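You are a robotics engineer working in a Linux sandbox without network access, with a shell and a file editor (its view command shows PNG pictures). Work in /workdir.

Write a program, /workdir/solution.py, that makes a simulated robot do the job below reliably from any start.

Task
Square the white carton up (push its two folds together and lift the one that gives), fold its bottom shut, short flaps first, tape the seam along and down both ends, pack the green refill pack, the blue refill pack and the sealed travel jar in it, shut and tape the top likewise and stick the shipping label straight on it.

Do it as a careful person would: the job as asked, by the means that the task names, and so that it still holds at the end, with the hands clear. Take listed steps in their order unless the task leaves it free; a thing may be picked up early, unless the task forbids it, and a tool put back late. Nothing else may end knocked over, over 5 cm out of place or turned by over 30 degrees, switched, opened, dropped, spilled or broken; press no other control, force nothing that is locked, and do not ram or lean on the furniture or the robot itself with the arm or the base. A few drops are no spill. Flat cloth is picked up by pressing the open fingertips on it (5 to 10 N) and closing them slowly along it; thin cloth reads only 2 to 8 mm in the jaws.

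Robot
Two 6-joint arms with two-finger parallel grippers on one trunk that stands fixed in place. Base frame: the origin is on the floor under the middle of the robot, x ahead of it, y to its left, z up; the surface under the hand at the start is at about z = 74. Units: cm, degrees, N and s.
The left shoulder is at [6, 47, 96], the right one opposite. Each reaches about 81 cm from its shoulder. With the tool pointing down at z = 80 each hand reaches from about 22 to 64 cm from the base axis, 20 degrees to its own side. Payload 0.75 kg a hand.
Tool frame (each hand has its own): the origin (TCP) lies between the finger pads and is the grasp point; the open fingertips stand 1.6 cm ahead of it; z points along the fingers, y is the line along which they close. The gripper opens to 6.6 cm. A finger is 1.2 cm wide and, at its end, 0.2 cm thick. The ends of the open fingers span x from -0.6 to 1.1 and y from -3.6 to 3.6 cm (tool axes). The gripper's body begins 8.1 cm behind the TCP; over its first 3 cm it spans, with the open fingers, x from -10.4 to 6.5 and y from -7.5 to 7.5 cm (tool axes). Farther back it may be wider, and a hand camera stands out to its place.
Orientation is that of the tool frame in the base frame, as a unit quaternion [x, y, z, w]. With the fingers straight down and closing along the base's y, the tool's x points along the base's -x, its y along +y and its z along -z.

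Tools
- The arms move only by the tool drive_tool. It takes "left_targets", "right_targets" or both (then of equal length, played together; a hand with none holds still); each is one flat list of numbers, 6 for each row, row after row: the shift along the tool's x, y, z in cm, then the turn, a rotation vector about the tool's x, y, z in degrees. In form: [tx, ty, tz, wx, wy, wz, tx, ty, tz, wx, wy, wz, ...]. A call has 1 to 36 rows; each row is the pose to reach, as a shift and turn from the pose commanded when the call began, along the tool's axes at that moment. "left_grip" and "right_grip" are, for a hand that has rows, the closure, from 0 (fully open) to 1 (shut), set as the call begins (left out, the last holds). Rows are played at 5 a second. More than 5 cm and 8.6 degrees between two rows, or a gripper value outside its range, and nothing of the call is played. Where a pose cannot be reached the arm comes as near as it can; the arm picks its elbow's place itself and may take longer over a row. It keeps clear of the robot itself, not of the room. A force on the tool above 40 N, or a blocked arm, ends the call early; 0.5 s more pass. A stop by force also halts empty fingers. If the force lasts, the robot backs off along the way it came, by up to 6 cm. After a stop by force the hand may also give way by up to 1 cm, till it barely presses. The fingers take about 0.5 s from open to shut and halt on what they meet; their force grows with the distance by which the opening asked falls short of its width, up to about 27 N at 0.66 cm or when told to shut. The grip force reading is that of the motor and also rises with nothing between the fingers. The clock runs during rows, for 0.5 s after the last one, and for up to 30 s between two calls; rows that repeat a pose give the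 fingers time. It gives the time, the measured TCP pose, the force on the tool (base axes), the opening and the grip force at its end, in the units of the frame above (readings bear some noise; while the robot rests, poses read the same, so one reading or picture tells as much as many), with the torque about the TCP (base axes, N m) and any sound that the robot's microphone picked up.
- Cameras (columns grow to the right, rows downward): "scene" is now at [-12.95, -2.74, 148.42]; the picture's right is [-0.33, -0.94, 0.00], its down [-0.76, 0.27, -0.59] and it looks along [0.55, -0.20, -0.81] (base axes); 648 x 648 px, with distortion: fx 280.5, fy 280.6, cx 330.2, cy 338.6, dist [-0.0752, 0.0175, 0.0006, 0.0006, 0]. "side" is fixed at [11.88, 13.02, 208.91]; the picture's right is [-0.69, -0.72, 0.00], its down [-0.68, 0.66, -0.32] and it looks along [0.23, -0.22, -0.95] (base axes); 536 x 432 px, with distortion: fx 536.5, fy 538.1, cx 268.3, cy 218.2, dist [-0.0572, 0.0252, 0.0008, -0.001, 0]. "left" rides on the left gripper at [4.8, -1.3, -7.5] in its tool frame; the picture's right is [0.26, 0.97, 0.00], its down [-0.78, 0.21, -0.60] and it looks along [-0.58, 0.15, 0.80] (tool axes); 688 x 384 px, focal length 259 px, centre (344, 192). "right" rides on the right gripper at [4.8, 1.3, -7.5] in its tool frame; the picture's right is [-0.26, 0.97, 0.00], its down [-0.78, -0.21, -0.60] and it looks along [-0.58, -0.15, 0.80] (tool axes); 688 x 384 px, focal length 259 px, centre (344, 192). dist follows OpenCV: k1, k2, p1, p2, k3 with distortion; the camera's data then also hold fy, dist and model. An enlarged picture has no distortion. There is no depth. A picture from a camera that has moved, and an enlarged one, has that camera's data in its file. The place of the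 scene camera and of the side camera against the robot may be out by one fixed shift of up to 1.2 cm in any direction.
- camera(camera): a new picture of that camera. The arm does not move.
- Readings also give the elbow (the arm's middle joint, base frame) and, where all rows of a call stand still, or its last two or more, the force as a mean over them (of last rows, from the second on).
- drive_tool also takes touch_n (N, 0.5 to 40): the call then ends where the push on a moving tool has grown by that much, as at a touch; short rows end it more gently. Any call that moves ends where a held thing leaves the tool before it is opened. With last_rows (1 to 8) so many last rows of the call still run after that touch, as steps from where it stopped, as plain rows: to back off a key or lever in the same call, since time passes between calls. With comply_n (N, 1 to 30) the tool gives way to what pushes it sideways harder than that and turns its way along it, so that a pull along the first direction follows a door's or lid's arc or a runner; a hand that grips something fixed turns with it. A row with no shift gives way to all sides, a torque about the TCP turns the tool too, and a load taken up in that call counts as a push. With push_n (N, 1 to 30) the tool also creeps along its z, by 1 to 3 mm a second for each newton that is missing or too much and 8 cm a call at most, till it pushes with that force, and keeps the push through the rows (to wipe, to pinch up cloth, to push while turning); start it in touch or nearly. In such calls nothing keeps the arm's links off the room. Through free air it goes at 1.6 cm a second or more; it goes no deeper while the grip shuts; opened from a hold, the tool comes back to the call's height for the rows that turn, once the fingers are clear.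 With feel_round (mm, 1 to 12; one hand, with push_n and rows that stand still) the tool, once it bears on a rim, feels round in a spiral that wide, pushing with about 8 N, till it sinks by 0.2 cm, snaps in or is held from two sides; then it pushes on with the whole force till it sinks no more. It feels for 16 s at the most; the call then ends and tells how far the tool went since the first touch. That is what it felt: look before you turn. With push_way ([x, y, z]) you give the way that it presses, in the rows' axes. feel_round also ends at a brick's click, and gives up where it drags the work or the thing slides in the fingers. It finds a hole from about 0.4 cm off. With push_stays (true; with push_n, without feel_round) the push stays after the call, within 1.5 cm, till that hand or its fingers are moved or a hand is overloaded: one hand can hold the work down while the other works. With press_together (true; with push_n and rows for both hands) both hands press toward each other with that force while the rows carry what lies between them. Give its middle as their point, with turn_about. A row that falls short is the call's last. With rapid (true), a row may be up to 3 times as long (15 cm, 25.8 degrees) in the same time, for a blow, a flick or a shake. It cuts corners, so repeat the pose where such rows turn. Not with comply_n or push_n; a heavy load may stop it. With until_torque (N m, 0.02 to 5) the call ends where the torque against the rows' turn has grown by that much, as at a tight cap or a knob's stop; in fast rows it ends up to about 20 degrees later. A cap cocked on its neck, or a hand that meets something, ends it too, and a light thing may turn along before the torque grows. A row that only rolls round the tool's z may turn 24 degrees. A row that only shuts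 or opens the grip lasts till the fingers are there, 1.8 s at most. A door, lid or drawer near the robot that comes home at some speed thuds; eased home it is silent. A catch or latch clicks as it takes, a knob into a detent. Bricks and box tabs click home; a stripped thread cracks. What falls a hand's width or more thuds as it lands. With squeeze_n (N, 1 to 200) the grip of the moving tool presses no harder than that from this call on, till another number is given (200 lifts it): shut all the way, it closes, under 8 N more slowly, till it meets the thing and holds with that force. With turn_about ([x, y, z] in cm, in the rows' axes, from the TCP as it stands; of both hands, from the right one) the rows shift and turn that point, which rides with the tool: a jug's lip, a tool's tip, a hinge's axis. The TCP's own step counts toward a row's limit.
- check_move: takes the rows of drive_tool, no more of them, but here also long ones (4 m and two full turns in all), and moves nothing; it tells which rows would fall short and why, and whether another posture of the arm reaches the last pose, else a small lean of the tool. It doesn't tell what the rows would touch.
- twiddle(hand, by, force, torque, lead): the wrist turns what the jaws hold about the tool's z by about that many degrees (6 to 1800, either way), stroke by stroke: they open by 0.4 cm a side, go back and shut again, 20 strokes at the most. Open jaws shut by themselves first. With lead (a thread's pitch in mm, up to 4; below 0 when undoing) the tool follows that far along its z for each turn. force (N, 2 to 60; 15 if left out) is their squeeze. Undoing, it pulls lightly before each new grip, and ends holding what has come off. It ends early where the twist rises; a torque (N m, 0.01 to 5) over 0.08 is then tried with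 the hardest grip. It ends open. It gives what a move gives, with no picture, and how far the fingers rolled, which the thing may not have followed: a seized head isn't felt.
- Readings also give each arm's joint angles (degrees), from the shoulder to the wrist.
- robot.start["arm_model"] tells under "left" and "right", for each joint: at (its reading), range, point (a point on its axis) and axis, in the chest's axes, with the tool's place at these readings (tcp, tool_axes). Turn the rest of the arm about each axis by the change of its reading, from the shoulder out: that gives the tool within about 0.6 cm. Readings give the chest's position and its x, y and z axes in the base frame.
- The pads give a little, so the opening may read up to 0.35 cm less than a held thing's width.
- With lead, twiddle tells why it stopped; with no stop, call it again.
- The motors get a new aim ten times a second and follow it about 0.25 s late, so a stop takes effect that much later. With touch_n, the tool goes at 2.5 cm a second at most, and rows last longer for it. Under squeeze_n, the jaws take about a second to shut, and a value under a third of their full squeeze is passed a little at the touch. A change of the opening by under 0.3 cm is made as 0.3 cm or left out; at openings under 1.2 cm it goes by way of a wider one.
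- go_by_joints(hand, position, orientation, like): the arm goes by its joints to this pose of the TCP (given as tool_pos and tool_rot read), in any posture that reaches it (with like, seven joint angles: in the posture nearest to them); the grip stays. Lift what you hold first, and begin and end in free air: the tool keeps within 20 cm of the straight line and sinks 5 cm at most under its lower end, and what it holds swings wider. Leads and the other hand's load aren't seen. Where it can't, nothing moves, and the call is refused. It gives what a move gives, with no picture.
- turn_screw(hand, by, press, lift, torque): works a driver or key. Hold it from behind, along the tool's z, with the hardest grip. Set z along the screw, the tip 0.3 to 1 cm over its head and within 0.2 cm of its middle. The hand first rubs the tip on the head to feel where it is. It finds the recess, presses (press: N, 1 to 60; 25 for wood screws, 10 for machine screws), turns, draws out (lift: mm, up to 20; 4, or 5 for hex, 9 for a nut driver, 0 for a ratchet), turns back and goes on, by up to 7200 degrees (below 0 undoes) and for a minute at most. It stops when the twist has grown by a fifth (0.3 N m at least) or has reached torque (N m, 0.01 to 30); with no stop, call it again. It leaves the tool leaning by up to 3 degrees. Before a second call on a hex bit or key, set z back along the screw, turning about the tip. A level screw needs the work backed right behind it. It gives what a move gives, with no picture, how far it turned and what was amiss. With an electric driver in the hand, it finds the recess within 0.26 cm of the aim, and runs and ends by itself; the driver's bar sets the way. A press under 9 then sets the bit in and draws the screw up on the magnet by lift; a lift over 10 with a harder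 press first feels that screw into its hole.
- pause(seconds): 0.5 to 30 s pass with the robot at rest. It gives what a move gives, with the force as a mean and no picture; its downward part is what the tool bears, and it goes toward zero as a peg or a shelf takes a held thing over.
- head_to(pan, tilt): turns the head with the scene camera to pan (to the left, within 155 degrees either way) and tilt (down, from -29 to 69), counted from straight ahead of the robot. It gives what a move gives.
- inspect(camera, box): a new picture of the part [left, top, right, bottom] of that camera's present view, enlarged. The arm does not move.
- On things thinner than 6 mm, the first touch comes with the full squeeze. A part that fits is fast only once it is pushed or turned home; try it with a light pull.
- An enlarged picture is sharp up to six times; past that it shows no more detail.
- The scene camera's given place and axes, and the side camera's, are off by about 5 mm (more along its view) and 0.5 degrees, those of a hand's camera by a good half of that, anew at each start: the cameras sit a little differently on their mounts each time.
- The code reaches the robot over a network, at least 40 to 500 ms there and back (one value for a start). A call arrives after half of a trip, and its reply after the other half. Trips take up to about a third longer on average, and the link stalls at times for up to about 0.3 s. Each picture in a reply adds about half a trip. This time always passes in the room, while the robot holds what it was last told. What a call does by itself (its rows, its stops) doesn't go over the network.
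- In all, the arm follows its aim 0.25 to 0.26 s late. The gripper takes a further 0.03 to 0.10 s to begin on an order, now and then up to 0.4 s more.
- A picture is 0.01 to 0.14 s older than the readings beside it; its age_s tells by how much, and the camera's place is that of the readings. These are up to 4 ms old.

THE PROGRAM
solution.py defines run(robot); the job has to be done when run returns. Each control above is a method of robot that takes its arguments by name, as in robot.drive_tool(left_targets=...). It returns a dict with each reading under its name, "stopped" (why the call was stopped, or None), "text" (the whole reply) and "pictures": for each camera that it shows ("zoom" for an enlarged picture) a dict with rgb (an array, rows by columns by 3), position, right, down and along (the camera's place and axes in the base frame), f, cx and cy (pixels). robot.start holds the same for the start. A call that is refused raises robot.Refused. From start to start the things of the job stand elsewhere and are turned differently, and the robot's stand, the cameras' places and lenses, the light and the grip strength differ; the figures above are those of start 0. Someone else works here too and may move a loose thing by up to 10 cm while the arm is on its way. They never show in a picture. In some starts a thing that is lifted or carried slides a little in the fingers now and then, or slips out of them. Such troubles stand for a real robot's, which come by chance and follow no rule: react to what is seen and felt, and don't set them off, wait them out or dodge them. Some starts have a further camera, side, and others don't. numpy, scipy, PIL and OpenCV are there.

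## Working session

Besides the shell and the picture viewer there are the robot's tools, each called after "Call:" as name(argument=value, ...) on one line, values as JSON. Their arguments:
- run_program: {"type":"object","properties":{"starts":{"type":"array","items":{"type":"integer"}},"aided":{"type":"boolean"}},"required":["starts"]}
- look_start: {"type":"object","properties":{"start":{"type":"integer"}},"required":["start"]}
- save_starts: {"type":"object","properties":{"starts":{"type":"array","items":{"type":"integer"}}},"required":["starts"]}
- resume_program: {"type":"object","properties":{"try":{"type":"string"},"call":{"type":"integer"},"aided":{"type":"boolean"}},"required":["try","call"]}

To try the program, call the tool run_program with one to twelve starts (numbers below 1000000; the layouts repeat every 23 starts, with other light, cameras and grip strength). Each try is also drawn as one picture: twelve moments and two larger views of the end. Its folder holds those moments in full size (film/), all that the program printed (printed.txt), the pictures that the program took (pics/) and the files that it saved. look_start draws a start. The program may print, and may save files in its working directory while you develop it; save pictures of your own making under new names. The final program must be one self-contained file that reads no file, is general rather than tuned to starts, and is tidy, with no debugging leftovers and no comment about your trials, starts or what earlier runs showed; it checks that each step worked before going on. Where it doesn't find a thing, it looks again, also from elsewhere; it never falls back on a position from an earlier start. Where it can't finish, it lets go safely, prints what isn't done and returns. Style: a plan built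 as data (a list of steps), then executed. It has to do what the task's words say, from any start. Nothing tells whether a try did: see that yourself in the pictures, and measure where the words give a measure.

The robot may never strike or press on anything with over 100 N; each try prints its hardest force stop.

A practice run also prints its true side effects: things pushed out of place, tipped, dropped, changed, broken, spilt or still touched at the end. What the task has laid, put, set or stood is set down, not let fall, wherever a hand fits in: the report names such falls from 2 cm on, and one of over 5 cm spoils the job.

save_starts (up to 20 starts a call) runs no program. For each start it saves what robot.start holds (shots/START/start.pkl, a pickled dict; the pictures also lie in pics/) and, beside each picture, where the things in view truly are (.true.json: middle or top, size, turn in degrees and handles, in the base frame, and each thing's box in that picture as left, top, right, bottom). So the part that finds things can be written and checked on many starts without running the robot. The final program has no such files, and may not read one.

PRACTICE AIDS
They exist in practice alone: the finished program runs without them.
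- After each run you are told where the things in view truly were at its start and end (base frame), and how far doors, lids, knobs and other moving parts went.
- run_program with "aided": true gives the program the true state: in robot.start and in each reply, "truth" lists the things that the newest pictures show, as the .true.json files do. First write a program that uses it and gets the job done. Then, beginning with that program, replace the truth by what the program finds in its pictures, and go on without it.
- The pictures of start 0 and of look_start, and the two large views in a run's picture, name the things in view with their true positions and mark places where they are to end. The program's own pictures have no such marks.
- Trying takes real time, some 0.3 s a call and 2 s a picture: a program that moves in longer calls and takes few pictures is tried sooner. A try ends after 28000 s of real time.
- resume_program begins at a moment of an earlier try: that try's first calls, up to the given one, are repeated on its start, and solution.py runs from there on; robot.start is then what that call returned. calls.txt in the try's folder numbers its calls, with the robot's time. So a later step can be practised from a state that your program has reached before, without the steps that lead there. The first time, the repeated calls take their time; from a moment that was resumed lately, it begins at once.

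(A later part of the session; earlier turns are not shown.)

```bash
cd /workdir; sed -n 420,760p src/f_job.py
```

```text
        driver.line(left, self.top @ NEAR_FLAP[0, 0])
        self.flaps[3] = 88
        self.see_standing((4, 4, 15), (0, 0, 20, 60))

    def fold_near_flap(self):
        """Bend it so far that it stays leaning in."""
        driver, left = self.driver, self.left
        for _ in range(3):
            near, seam, bent = self.slanted_way(NEAR_FLAP), self.slanted_way(SEAM, SINK), self.flaps[2] > 30
            driver.line(left, near[:2])
            driver.line(left, near[2:], step=0.4)
            driver.line(left, [near[3], seam[0]], step=1.5)
            self.flaps[2] = 35
            self.see_standing((4, 4, 15), (0, 0, 0 if bent else 40, 0))
            if self.flaps[2] > 25:
                return
            driver.line(left, [shift(6 * Z) @ near[2], shift(5 * Z) @ near[0], near[0]])
            self.see_standing((4, 4, 15), (0, 0, 60, 0))
        raise Trouble('the near flap does not fold')

    def shut_long_flaps(self):
        """Fold them unless tape holds them already; then the left hand lies across the seam and holds both."""
        driver, left, right = self.driver, self.left, self.right
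        taped = self.flaps[2:].min() > 80
        self.set_right(lambda now: self.closing_place(now[2, 3], now=now), self.see_carton if taped else self.follow_standing)
        if taped:
            driver.travel(left, self.slanted_way(SEAM, SINK)[0], 0)
        else:
            self.fold_far_flap()
            self.fold_near_flap()
        seam = self.slanted_way(SEAM, SINK)
        driver.line(left, seam[0])
        driver.settle(left, seam[0], 0.3)
        driver.line(left, left.lag @ seam[1:], step=0.8)
        self.press(left, 16)
        driver.nudge(right, 10 * Z + 3 * self.top[:3, 0])
        self.flaps[2] = 88
        self.set_standing(self.top)
        driver.park(right)
        if taped:
            self.see_seam()
        else:
            self.see_standing((3, 3, 10), (0, 0, 0, 0))
        _, across, height = carry(inverse(self.top) @ left.pose, TIP)
        if across < 0.7 or abs(height - 0.5) > 1:
            raise Trouble('the long flaps are not shut')

    # ---- taping

    def grip_gun(self):
        driver, arm = self.driver, self.right
        grips = np.array([gun_hold(tilt - 90) for tilt in (10, 25, 0, 35, -15, -30)])
        for _ in range(5):
            self.see_gun()
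            grip = inverse(self.gun) @ driver.choose(arm, np.stack([shift(z * Z) @ self.gun @ grips for z in (0, 9)], 1), ['gun'])[0]
            driver.travel(arm, shift(9 * Z) @ self.gun @ grip, 5)
            if self.see_gun_from(arm):
                driver.line(arm, [shift(z * Z) @ self.gun @ grip for z in (6, 3.5)], step=1.5)
                driver.settle(arm, shift(3.5 * Z) @ self.gun @ grip)
                driver.nudge(arm, -2.6 * Z, step=1)
                if abs(driver.grip(arm, 0) - 2.2) < 0.5:
                    return
                driver.line(arm, shift(7 * Z) @ arm.aim, 5)
            driver.park(arm)
        raise Trouble('the tape gun could not be gripped')

    def release_gun(self, place):
        """Let go of the gun, which should lie at this place, and look at it."""
        self.driver.grip(self.right, 5.5)
        self.right.unload()
        self.set_gun(place)
        self.clear_away(self.right, 9)
        self.see_gun()

    def drag_gun(self, place):
        """Draw the lying gun to this place by its handle, unless it lies there."""
        for tries_left in 2, 1, 0:
            if strides(place, self.gun, 3, 15) < 1:
                return
            if tries_left:
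                self.grip_gun()
                self.driver.line(self.right, shift(0.5 * Z) @ place @ inverse(self.gun) @ self.right.aim, step=1, turn=3, rest=3)
                self.release_gun(place)
        raise Trouble('the tape gun does not get to its place')

    def airing_place(self):
        """Where the gun can hang, nose down, while the hand swings about its handle."""
        places = np.array([level(x, y, z, yaw) @ spin(Y, 90) @ shift(-GUN_GRIP)
                           for x, y, z, yaw in product(range(30, 55, 4), range(-62, -9, 4), (106, 110, 115), (0, -20, 20))])
        merit = self.driver.merit(self.right, places[:, None] @ [gun_hold(pitch) for pitch in (-5, 20, 45, 68)], ['gun'])
        merit = np.minimum(merit, self.clearance(places, GUN_BALLS, ['gun']) - 5)
        return places[np.argmax(np.minimum(merit, 3) - 0.02 * norm(spot(places) - spot(self.gun)))]

    def take_gun(self):
        """Lift the gun till it hangs, and swing the hand on round to the side of its steel plate."""
        driver, arm = self.driver, self.right
        self.grip_gun()
        del driver.blocks['gun']
        place, swing, arm.thing = self.airing_place(), PITCH + 28, 'gun'
        start, end = arm.aim, place @ gun_hold(20)
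        self.set_hold(inverse(end) @ place)
        driver.line(arm, [shift(9 * Z) @ start, shift(0, 0, 103 - between(start, end, 0.5)[2, 3]) @ between(start, end, 0.5), end], step=1.5, turn=4)
        for tries_left in 2, 1, 0:
            driver.line(arm, [place @ gun_hold(pitch) for pitch in (35, swing)], turn=4, rest=3)
            driver.line(arm, place @ gun_hold(PITCH), turn=4, rest=3)
            self.set_hold(inverse(shift(-1, 0, 0.5) @ gun_hold(PITCH)))
            driver.travel(arm, self.gun_way((19, 4, 35))[0], upright=True, step=3, turn=5)
            driver.line(arm, arm.aim, rest=2)
            self.see_held_gun(1.5)
            swing += PITCH - self.pitch
            if self.pitch > PITCH - 8 or not tries_left or arm.ease(place @ gun_hold(swing)) < -1:
                return
            driver.travel(arm, place @ gun_hold(PITCH), upright=True, step=3, turn=5)

    @property
    def pitch(self):
        """The angle between the fingers and the held gun's handle."""
        return atan(self.hold[2, 2], self.hold[2, 0])

    def gun_way(self, *keys):
        """The hand's poses for these places and leans of the gun."""
        return self.top @ [gun_at(*key) for key in keys] @ inverse(self.hold)

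    def gun_miss(self, key):
        """How far the roller is from where it should be, in the carton's axes."""
        return vec(key[0], 0, key[1]) - spot(inverse(self.top) @ self.right.pose @ self.hold)

    def lead_gun(self, keys, free, **options):
        """Lead the roller through these keys, making up for the arm's lag along the `free` axes."""
        for key in keys:
            self.driver.line(self.right, shift(self.top[:3, :3] @ self.trim) @ self.gun_way(key), **{'step': 0.7, 'turn': 3, **options})
            self.trim += np.clip(self.gun_miss(key), -1.2, 1.2) * free

    def see_roller(self):
        """Where the roller is, in the carton's axes; the next keys are counted from there."""
        self.see_held_gun(0.4)
        aimed, roller = spot(inverse(self.top) @ [self.right.aim, self.right.pose] @ self.hold)
        self.trim = aimed - roller
        return roller

    def take_drift(self, hold):
        """Go on with this hold, but with the roller as far across the seam as it was last seen."""
        pose, across = self.right.pose, self.top[:3, 1]
        self.set_hold(inverse(pose) @ shift(across * (spot(pose @ self.hold - pose @ hold) @ across)) @ pose @ hold)

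    def see_drift(self):
        """Where the roller is while the gun bends in the jaws; only its drift across the seam is made up for."""
        hold, trim = self.hold, self.trim
        roller = self.see_roller()
        self.take_drift(hold)
        self.trim = trim * (X + Z) + self.trim * Y
        return roller

    def centre_roller(self, key):
        """Bring the roller to this key in free air, right over the seam."""
        for gain in 1, 1, 0.4, 0.4, 0.2:
            self.lead_gun([key, key], gain * (X + Y + Z), step=1, rest=2)
            self.see_roller()
            if norm(self.gun_miss(key) / vec(0.6, 0.35, 0.8)) < 1:
                break
        if norm(self.gun_miss(key) / vec(1.5, 1.1, 2)) > 1:
            raise Trouble('the roller does not get to its place')
        self.unloaded = self.hold

    def reach_wall(self):
        """Carry the gun over the left hand to the left end wall."""
        self.driver.line(self.right, self.gun_way(*OVER_CARTON), step=2.5, turn=4, rest=3)
        for key in (-15, -3, 17), (-14.5, -6.5, 14):
            self.see_roller()
            self.lead_gun([key], X + Y + Z, step=1.5, rest=2)
        self.centre_roller((-13.7, -6.5, 14))

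    def tape_left_wall(self):
        """Lean the roller on the wall, as hard as the gun bears in the jaws, and roll up it onto the top."""
        for reach in -7, -6, -5.5:
            self.driver.heard = ''
            self.lead_gun([(x, -6.3, 14 + 1.4 * (-13.5 - x)) for x in np.linspace(-12, reach, 6)], Y)
            for z, lean in (-5.5, 6), (-4, 9), (-2.5, 13):
                self.see_drift()
                self.lead_gun([(reach, z, lean)], Y + Z, step=0.5)
            if 'rip' in self.driver.heard:
                break
            self.take_drift(self.unloaded)
            self.lead_gun([(-14.5, -3, 14)], Y)
            self.centre_roller((-13.7, -5.8, 14))
        else:
            raise Trouble('the tape does not take on the end wall')
        self.see_drift()
        self.lead_gun([(-7, -1, 17), (-7, 0, 18)], Y + Z, step=0.5)
        for z in 0.8, 1.3, 1.7, 2.1, 2.5:
            self.lead_gun([(-7, z, 18)], Y, step=0.25, rest=3)
            if self.see_drift()[0] > -9.6:
                return
        raise Trouble('the roller does not get onto the carton')

    def see_pressed_roller(self):
        """Where the roller is that presses on the top; its known height there tells how far it is from the camera."""
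        roller = self.see_roller()
        ray = roller - carry(inverse(self.top), self.eye.whole.eye)
        mend = ray * (ROLLER - roller[2]) / ray[2] * (abs(roller[0]) < 10 and abs(roller[2] - ROLLER) < 1.2)
        in_gun = shift(self.top[:3, :3] @ mend @ (self.right.pose @ self.hold)[:3, :3])
        self.unloaded = self.unloaded @ in_gun
        self.set_hold(self.hold @ in_gun)
        return roller + mend

    def roll(self, xs):
        """Press the roller on the top and roll it along the seam, as long as it stays on the carton."""
        right = self.right
        for x in xs:
            self.trim[2] = spot(right.aim @ self.hold)[2] - self.top[2, 3] - ROLLER
            self.lead_gun([(x, ROLLER, lean_at(x))], X + Y, rest=2, **right.pushing(-Z, 11))
            if self.gun_miss((x, ROLLER))[2] > 1.5:
                return

    def lift_roller(self):
        self.driver.nudge(self.right, 3 * Z, step=0.7)
        self.take_drift(self.unloaded)
        self.trim *= Y
        x = spot(inverse(self.top) @ self.right.pose @ self.hold)[0]
        self.lead_gun([(x, 2.8, lean_at(x))], X + Y + Z)

    def tape_top(self):
        """Roll along the seam; where the roller has strayed or the tape has not followed, set it down anew."""
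        driver, left, right = self.driver, self.left, self.right
        holding, first = True, -9.3
        self.press(right, 11, 0.9 * X)
        for _ in range(14):
            laid, (x, across, z) = self.see_seam(), self.see_pressed_roller()
            if laid > 8 and x > 9.6 and z > -0.5:
                return
            if laid < x - 3.2 or abs(across) > 0.65 or z < -0.5:
                first += 0.4 * (z < -0.5)
                start = max(laid - 0.5, first) if laid < x - 3.2 else np.clip(x - 0.5, -8.3, 8.5)
                x = max(start, -8.3)
                self.lift_roller()
                self.centre_roller((x, 2.6, lean_at(x)))
                self.lead_gun([(x, 1.2, lean_at(x))], Y, step=0.4)
                self.press(right, 11, 0.9 * X)
                self.see_pressed_roller()
                self.roll([start, start + 1, start + 2][:2 if holding else 3])
            elif holding:
                self.press(right, 11)
                self.lift_off(left)
                way = [shift(self.top[:3, :3] @ move) @ left.aim for move in ((0.5, -2, 0.8), (1, -10, 3.5))]
                holding = not driver.line(left, [*way, self.top @ shift(0, -6, 4) @ NEAR_FLAP[0, 0]], step=1.2)
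            else:
                self.roll(np.linspace(x, 10.3 if x > 3 else x + 6, 5)[1:])
        raise Trouble('the tape does not take on the seam')

    def roll_on_wall(self, keys):
        """Press the roller on the right end wall, and lead it through these heights and leans."""
        right = self.right
        for z, lean in keys:
            self.trim[0] = spot(inverse(self.top) @ right.aim @ self.hold)[0] - 13
            self.lead_gun([(13, z, lean)], Y + Z, step=0.5, rest=2, **right.pushing(-self.top[:3, 0], 8))

    def roll_down(self, start):
        """Set the roller on the right end wall at this height, and roll it down; tells whether it has stayed on the wall."""
        right = self.right
        self.centre_roller((14.2, start, 85))
        self.lead_gun([(13.3, start, 85), (12.5, start + 0.2, 85)], Y)
        self.driver.nudge(right, 0.8 * Z, step=0.15, rest=3, **right.pushing(-self.top[:3, 0], 8))
        for depths in (start - 0.1, start + 0.6), (-3, -4.5), (-5.8, -7):
            x, _, z = self.see_roller()
            if x < 11.6 or z > -0.8:
                self.take_drift(self.unloaded)
                self.trim *= Y
                self.lead_gun([(x + 1.5, max(z, 0) + 1, 85), (15, 1, 85), (15, -1, 85)], X + Y + Z)
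                return False
            self.roll_on_wall([(z, 85) for z in depths])
        return True

    def tape_right_wall(self):
        """Roll down the wall against the left hand, and tip the blade onto the tape."""
        driver, left, right = self.driver, self.left, self.right
        stop = driver.choose(left, self.top @ LEFT_STOP, ['carton'])
        driver.travel(left, stop[0], OPEN)
        driver.settle(left, stop[0], 0.3)
        driver.line(left, left.lag @ stop[1:], step=0.8)
        self.press(left, 12, 0.5 * X)
        self.take_drift(self.unloaded)
        self.trim *= Y
        self.lead_gun([(11.3, 1.5, 38), (12.7, 1.7, 45)], Y)
        self.see_roller()
        self.lead_gun([(14.2, 1.2, 65), (14.5, -1, 85)], X + Y + Z)
        self.see_taped((3, 3, 10))
        if not any(self.roll_down(start) for start in (-2.4, -3.2, -3.6)):
            raise Trouble('the roller does not bear on the end wall')
        for lean in 70, 55, 47, 42, 37, 32:
            driver.heard = ''
            self.roll_on_wall([(-7, lean)])
            if 'snap' in driver.heard and lean < 55:
                break
        self.trim *= Y + Z
        self.lead_gun([(16, -6.5, 45), (20, -2, 35)], Y)
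        driver.line(left, [shift(-1.5 * self.top[:3, 0] + 5 * Z) @ left.aim, shift(4 * Z) @ stop[0]])
        driver.park(left)

    def put_gun_back(self):
        """Set its nose on the table and lay it down, while it turns in the jaws."""
        driver, arm = self.driver, self.right
        self.see_held_gun(0.4)
        hand, home = inverse(self.hold), self.gun_home
        way = driver.choose(arm, [[home @ spin(Y, rise, (1.4, 0, -GUN_HEIGHT)) @ shift(spot(hand) - GUN_GRIP) @ gun_hold(pitch)
                                   for rise, pitch in zip(np.linspace(66, 0, 7), np.linspace(self.pitch, tilt - 90, 7))]
                                  for tilt in (20, 10, 30)], ['gun'])
        driver.travel(arm, shift(5 * Z) @ way[0], upright=True, step=3, turn=5)
        driver.line(arm, [*way[:-1], shift(0.4 * Z) @ way[-1]], step=1, turn=4, rest=3)
        self.release_gun(home)
        self.drag_gun(home)

    def check_tape(self):
        """Look at the seam from above, and at each end wall with a hand."""
        driver = self.driver
        self.see_taped()
        laid, depths = self.see_seam(), []
        for arm in driver.arms:
            driver.travel(arm, driver.choose(arm, self.top @ wall_view(-arm.side))[0], OPEN)
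            depths.append(self.see_wall_tape(arm))
            driver.park(arm)
        if laid < 10 or min(depths) < 3:
            raise Trouble('the tape does not run along the seam and down both ends')

    # ---- packing

    def packing_place(self, now=None, moves=()):
        return self.standing_place(ON_BOTTOM, [
            (self.left, [[packed(name, end, z) @ packing_holds(name)[0] for name, end, z in (
                ('blue pack', -1, 0), ('blue pack', -1, 12), ('jar', 0, 22), ('blue pack', 1, 0))]]),
            (self.left, NEAR_PINCH), (self.right, FLARE[:, [0, -1]]), *moves], -3, now=now, enough=-0.6)

    def rolling_ways(self, goal):
        """The hands' ways that roll the carton over to this place clear of all else, and how high they lift it."""
        tops = [between(self.top, shift(0, 0, ON_FLAPS - ON_BOTTOM) @ goal, share) for share in (0, 0, 0, 0.3, 0.7, 1, 1, 1)]
        carton, options = box_balls((END, SIDE, 9.8), (0, 0, -0.8)), []
        for lift, way in product((6, 8, 10), (1, -1)):
            axes = tops @ rolling(way, lift)
            swept = [between(a, b, share) for a, b in zip(axes[2:5], axes[3:6]) for share in np.linspace(0, 1, 7)]
            ways = {arm: axes @ end_press(-arm.side) for arm in self.driver.arms}
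            reach = min(self.driver.merit(arm, ways[arm], ['carton'], 4).max() for arm in ways)
            options.append((min(reach, self.clearance(swept, carton, ['carton']).min() - 3, 2) - lift / 10, ways, lift))
```

```bash
cd /workdir; sed -n 760,1090p src/f_job.py
```

```text
            options.append((min(reach, self.clearance(swept, carton, ['carton']).min() - 3, 2) - lift / 10, ways, lift))
        _, ways, lift = max(options, key=lambda option: option[0])
        return {arm: self.driver.choose(arm, ways[arm], ['carton'], 4) for arm in ways}, lift + 0.4

    def turn_over(self):
        """Take the carton by its end walls between both hands, and roll it onto its bottom where it can be packed."""
        driver = self.driver
        if self.top[2, 3] < ON_BOTTOM + 1:
            return self.see_standing()
        letting_go = shift(0, 0, ON_FLAPS - ON_BOTTOM) @ rolling(1, 0)
        goal = self.packing_place(moves=[(arm, (letting_go @ end_press(-arm.side))[:, -2:]) for arm in driver.arms])
        for _ in range(4):
            self.see_taped()
            ways, height = self.rolling_ways(goal)
            for arm, way in ways.items():
                driver.travel(arm, way[0], 4)
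                driver.settle(arm, way[0], 0.3)
            if not self.see_taped():
                break
        driver.lines({arm: way[1] for arm, way in ways.items()}, step=0.8, rest=3)
        driver.lines({arm: way[2:-2] for arm, way in ways.items()}, step=1, turn=5, rest=3)
        hover = goal @ shift(0, 0, height + 3 - WALL)
        for _ in range(3):
            seen = self.see_carried(hover)
            if self.quality < 0.3 or strides(seen, hover, 1, 4) < 1:
                break
            mends = [hover @ spin(X, share * turn_of(inverse(hover) @ seen)[0]) @ inverse(seen) for share in (0, 0.3, 0.6, 1)]
            mend = max(mends, key=lambda mend: min(0, *(arm.ease(mend @ arm.aim) for arm in ways)))
            driver.lines({arm: mend @ arm.aim for arm in ways}, step=1, turn=4, rest=3)
        driver.lines({arm: shift(-height * Z) @ arm.aim for arm in ways}, step=1, rest=3)
        driver.lines({arm: shift(0.7 * Z) @ arm.aim @ shift(-4.1 * Z) for arm in ways}, step=0.8)
        self.flaps = np.zeros(4)
        self.set_standing(goal)
        for arm in driver.arms:
            self.clear_away(arm)
        self.see_standing(give=(20, 20, 30, 30))

    def spread_flap(self):
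        """Bend the far flap outward, to make room for the hand's camera."""
        driver, left, right = self.driver, self.left, self.right
        for _ in range(5):
            self.set_right(self.packing_place, self.follow_standing)
            pinch, flare = self.top @ NEAR_PINCH[0], self.top @ FLARE[0]
            driver.travel(left, pinch[0], 5)
            driver.travel(right, flare[0], 0)
            for arm, way in (left, pinch), (right, flare):
                driver.settle(arm, way[0], 0.6)
            if self.follow_standing():
                continue
            driver.line(left, pinch[1], step=1.5)
            driver.grip(left, 0)
            for pose in flare[1:]:
                driver.line(right, shift(spot(right.lag) * vec(0.7, 0.7, 0)) @ pose, step=0.8, rest=2)
            driver.line(right, [flare[4], shift(7 * Z) @ flare[2]], 2.5)
            driver.line(left, [pinch[1], pinch[0]], 5, step=1.2)
            self.flaps[3] = -30
            self.set_standing(self.top)
            for arm in right, left:
                driver.park(arm)
            self.see_standing(give=(0, 0, 20, 35))
            if self.spread:
                return
        raise Trouble('the far flap does not stay spread')

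    def pick_for_packing(self, name, end):
        """Pick one of the goods up; tells the hand's pose, in the carton's axes, at which it is to be let go."""
        driver, arm, grasps = self.driver, self.left, packing_holds(name)
        for attempt in range(6):
            ways = [[shift(z * Z) @ self.goods[name] @ grasp for z in (0, 8)] + [self.top @ packed(name, end, 12) @ grasps[0]]
                    for grasp in grasps]
            if attempt % 2 == 0 and driver.merit(arm, ways, [name, 'carton']).max() < 0.3 and self.stow(name):
                continue
            grasp = inverse(self.goods[name]) @ driver.choose(arm, ways, [name, 'carton'])[0]
            if self.take(arm, name, grasp):
                return packed(name, end) @ grasps[0] @ inverse(grasp) @ inverse(self.hold)
            driver.park(arm)
            self.see_item(name)
        raise Trouble(f'the {name} could not be picked up')

    def peek(self):
        """Bring the left hand's camera over the open carton."""
        self.driver.travel(self.left, self.top @ PEEK, OPEN)
        self.follow_standing()

    def between_packs(self):
        """The x nearest to the carton's middle at which the two packs leave room for the jar."""
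        self.peek()
        left, right = (self.see_packed(name, end) for name, end in (('green pack', -1), ('blue pack', 1)))
        return 0.3 if left is None or right is None else np.median([spot(left)[0] + 5.9, 0.3, spot(right)[0] - 5.9])

    def lower(self, place):
        """Lower what the left hand holds onto the carton's floor; where it lands on something, step aside."""
        driver, arm = self.driver, self.left
        for aside in 0, -0.9, 0.9, -1.8, 1.8:
            goal = self.top @ shift(aside * X) @ place
            for z in 6, 2:
                driver.line(arm, shift(spot(arm.lag) * (X + Y) + z * Z) @ goal, step=1.2)
                driver.settle(arm, shift(z * Z) @ goal, 0.25, X + Y)
            driver.nudge(arm, -3 * Z, step=0.5)
            if spot(arm.pose - goal)[2] < 1.6:
                return goal
            driver.nudge(arm, 6 * Z, step=1)
        raise Trouble(f'the {arm.thing} does not get down into the carton')

    def pack(self, name, end):
        """Set one of the goods down in the carton, at its left (-1) or right (1) end or between the others (0)."""
        driver, arm = self.driver, self.left
        self.set_right(self.packing_place, self.follow_standing)
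        if name not in driver.blocks:
            self.peek()
            if self.see_inside(name):
                return
            driver.park(arm)
            self.see_item(name)
        aside, back = shift(0 if end else self.between_packs(), 0, 0), shift(4 * min(end, 0) * X)
        place = aside @ self.pick_for_packing(name, end)
        for _ in range(4):
            driver.travel(arm, self.top @ shift(22 * Z) @ back @ place, upright=True, step=3)
            if not self.follow_standing():
                break
        driver.line(arm, arm.lag @ shift(17 * Z) @ self.top @ place, step=1.2)
        driver.settle(arm, shift(17 * Z) @ self.top @ place, 0.25, X + Y)
        goal = self.lower(place)
        self.let_go(arm)
        driver.line(arm, shift(14 * Z) @ goal, step=1.5)
        driver.line(arm, self.top @ [shift(19 * Z) @ back @ place, PEEK])
        if self.see_packed(name, end) is None and not self.see_inside(name):
            raise Trouble(f'the {name} is not in the carton')

    # ---- the label

    def labelling_place(self):
        """Chooses how the hand is swung on the label; gives the place at which the carton lets it work so."""
        driver, best = self.driver, None
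        places = self.grid(ON_BOTTOM, np.arange(-25, -3, 1.5), range(-110, -44, 5))
        for swing in range(0, 61, 10):
            approach = self.label @ label_approach(swing)
            hand = self.left.balls(approach, 3).reshape(-1, 4)
            reach = driver.merit(self.left, approach[None], ['label', 'feeder', 'carton'], 3)[0]

            def merit(places):
                gaps = [box_gap((place @ shift(0, 0, -WALL), vec(END, SIDE, WALL) + 0.5), hand).min() for place in places]
                return np.minimum(np.minimum(self.standing_room(places), gaps), reach)

            place = self.station(places, merit, [
                (self.left, [LABEL_SPOT @ label_laying(swing)[[0, -2]]]), (self.right, on_top(1)),
                *[(arm, end_hold(-arm.side)[:, :1]) for arm in driver.arms]],
                self.top, self.top)
            rating = min(self.margin, 1.5) + (place is self.top) - swing / 100
            if best is None or rating > best[0]:
                best = rating, swing, place
            if rating > 1.7:
                break
        self.swing = best[1]
        self.margin = best[0]
        return best[2]

    def slide_carton(self, goal, has_moved):
        """Take the carton by its end walls between both hands, and slide it to a new place."""
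        driver = self.driver
        ways = {arm: driver.choose(arm, np.hstack([self.top @ end_hold(-arm.side), goal @ end_hold(-arm.side)[:, ::-1]]), ['carton'], 5)
                for arm in driver.arms}
        for arm, way in ways.items():
            driver.travel(arm, way[0], 5)
            driver.settle(arm, way[0], 0.3)
        if not has_moved():
            driver.lines({arm: arm.lag @ way[1] for arm, way in ways.items()}, step=0.8, rest=3)
            driver.lines({arm: shift(0.6 * Z + spot(arm.lag) * X) @ way[2] for arm, way in ways.items()}, step=0.8, turn=3, rest=3)
            driver.lines({arm: way[3] for arm, way in ways.items()}, step=1)
            self.set_standing(goal)
        for arm in driver.arms:
            driver.park(arm)
        has_moved()

    def take_label(self):
        """Pinch the end that juts out of the feeder, and peel the label off."""
        driver, arm = self.driver, self.left
        self.see_taped()
        for _ in range(6):
            self.see_label()
            goal = self.labelling_place()
            if goal is not self.top:
                self.slide_carton(goal, self.see_taped)
                continue
            approach = self.label @ label_approach(self.swing)
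            driver.travel(arm, approach[0], 3)
            driver.settle(arm, approach[0], 0.15)
            driver.line(arm, arm.lag @ approach[1], step=0.8)
            driver.settle(arm, approach[1], 0.15)
            driver.grip(arm, 0)
            driver.line(arm, self.label @ [label_pinch(self.swing, x, z) for x, z in ((0.3, 2), (0.8, 4), (1.5, 7), (1.5, 14))], step=0.7)
            arm.load = placed(inverse(label_pinch(self.swing, pitch=-12)), box_balls(LABEL))
            del driver.blocks['label']
            driver.travel(arm, self.top @ LABEL_SPOT @ label_pinch(self.swing, 2, 11), step=2)
            arm.unload()
            if self.locate(self.features(spot(self.label), 12), LABEL_MODEL, self.label, (3, 3, 15))[1] < 0.6:
                return
        raise Trouble('the label could not be taken')

    def lay_label(self):
        """Lay the hanging label down; if it has slid in the fingers, turn it straight first."""
        driver, arm = self.driver, self.left
        for _ in range(4):
            if not self.see_taped():
                break
            driver.line(arm, self.top @ LABEL_SPOT @ label_pinch(self.swing, 2, 11))
        place, way = self.top @ LABEL_SPOT, label_laying(self.swing)
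        driver.settle(arm, place @ way[0], 0.2)
        hanging = shift(spot(arm.pose - place @ way[0]) * Z) @ place @ shift(2, 0, 8.5)
        seen = self.see_held_label(hanging)
        if self.quality > 0.45 and strides(seen, hanging, 2.5, 9) > 1:
            place = hanging @ inverse(seen) @ place
            driver.line(arm, hanging @ inverse(seen) @ arm.aim, turn=3, rest=3)
        for pose in place @ way[1:-1]:
            driver.line(arm, shift(spot(arm.lag) * vec(1, 1, 0.6)) @ pose, step=0.5)

    def dab(self, x):
        """Press on the label with both fingertips of the right hand."""
        driver, arm, place = self.driver, self.right, self.top @ LABEL_SPOT
        above, on = driver.choose(arm, either(place @ [dabbing(x, z) for z in (3.5, 0)]), ['carton'], 4)
        driver.travel(arm, above, 4)
        driver.line(arm, shift(spot(arm.lag) * (X + Y)) @ on, step=0.8)
        self.press(arm, 9)

    def press_label(self):
        """Let go of the label while the right hand holds it, and press it on all along."""
        driver, left, right = self.driver, self.left, self.right
        self.dab(2)
        driver.grip(left, 1.2)
        driver.nudge(left, self.top[:3, :3] @ (-5.5, 0, 0), step=0.6)
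        driver.nudge(left, self.top[:3, :3] @ (-6, 0, 5), step=1)
        driver.park(left)
        for x in 4.3, 0, -2.2, -4.3:
            driver.nudge(right, 4 * Z)
            self.dab(x)
        self.clear_away(right)

    def check_label(self):
        self.see_taped()
        place = self.top @ LABEL_SPOT
        if strides(place, self.find('label on the carton', STUCK_LABEL_MODEL, place, [(3, 3, 20)], 0.4), 3.5, 7) > 1:
            raise Trouble('the label is not straight')

    # ---- getting out of trouble

    def withdraw(self, arm):
        """Lift a hand off its work, put back what it holds, and park it."""
        driver, thing = self.driver, arm.thing
        if thing is None or arm.gap < 1.2:
            arm.unload()
            driver.grip(arm, max(arm.gap, 3))
        if arm.thing == 'gun' and (spot(inverse(self.top) @ arm.pose @ self.hold)[[0, 2]] < 0).all():
            driver.line(arm, self.gun_way(*OVER_CARTON[::-1]), step=1.5, turn=4)
        inward = unit((arm.shoulder - spot(arm.aim)) * (X + Y))
        lifts = np.array([shift(up * Z + reach * inward) @ arm.aim for up, reach in product((10, 5, 0), (0, 3, 6, 10))])
        if arm.pose[2, 3] < ON_FLAPS + 10 or arm.thing == 'gun':
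            driver.line(arm, lifts[np.argmax(np.minimum(arm.ease(lifts), 0))], step=1)
        if arm.thing == 'gun':
            self.put_gun_back()
        elif arm.thing:
            self.set_down(arm, self.goods[thing])
        driver.park(arm)
        with suppress(Trouble):
            if thing == 'gun':
                self.see_gun()
            elif thing:
                self.see_item(thing)

    def recover(self):
        """Bring both hands to rest and look at the carton anew; tells whether the hands are at rest."""
        busy = [self.right, self.left]
        for arm in busy * 2:
            with suppress(*self.troubles):
                if arm in busy:
                    self.withdraw(arm)
                    busy.remove(arm)
        with suppress(*self.troubles):
            if 'unseen' not in self.driver.blocks:
                self.see_carton()
        return not busy


# ---------------------------------------------------------------- the plan
# Each step is what it does and its actions. After a trouble the hands let go, and the step begins anew.

def shutting(end):
    return [(f'fold the short flaps of the {end}', [(Job.fold_short_flaps,)]),
            (f'shut and tape the {end}', [(Job.shut_long_flaps,), (Job.take_gun,), (Job.reach_wall,), (Job.tape_left_wall,),
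                                          (Job.tape_top,), (Job.tape_right_wall,), (Job.put_gun_back,), (Job.check_tape,)])]


PLAN = [('find the things', [(Job.survey,)]),
        ('make room for the carton', [(Job.clear_goods,), (Job.clear_gun,)]),
        ('square the carton up', [(Job.square_up,)]),
        ('stand it with its bottom up', [(Job.stand_up,)]),
        *shutting('bottom'),
        ('turn it over', [(Job.turn_over,)]),
        ('spread its far flap', [(Job.spread_flap,)]),
        ('pack the green refill pack', [(Job.pack, 'green pack', -1)]),
        ('pack the blue refill pack', [(Job.pack, 'blue pack', 1)]),
        ('pack the travel jar', [(Job.pack, 'jar', 0)]),
        *shutting('top'),
        ('stick the label on', [(Job.take_label,), (Job.lay_label,), (Job.press_label,)]),
        ('have the label sit straight', [(Job.check_label,)])]
TRIES = 4


def carry_out(job, title, actions):
    """Tells whether the step was done."""
    for _ in range(TRIES):
        try:
            for action, *arguments in actions:
                action(job, *arguments)
            return True
        except job.troubles as trouble:
            print(f'Could not {title}: {trouble}.')
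            if not job.recover():
                break
    return False


def execute(job, plan):
    for number, (title, actions) in enumerate(plan):
        if not carry_out(job, title, actions):
            print('Not done:', '; '.join(title for title, _ in plan[number:]))
            return
    print('The carton is packed, taped and labelled.')


def run(robot):
    execute(Job(robot), PLAN)
```

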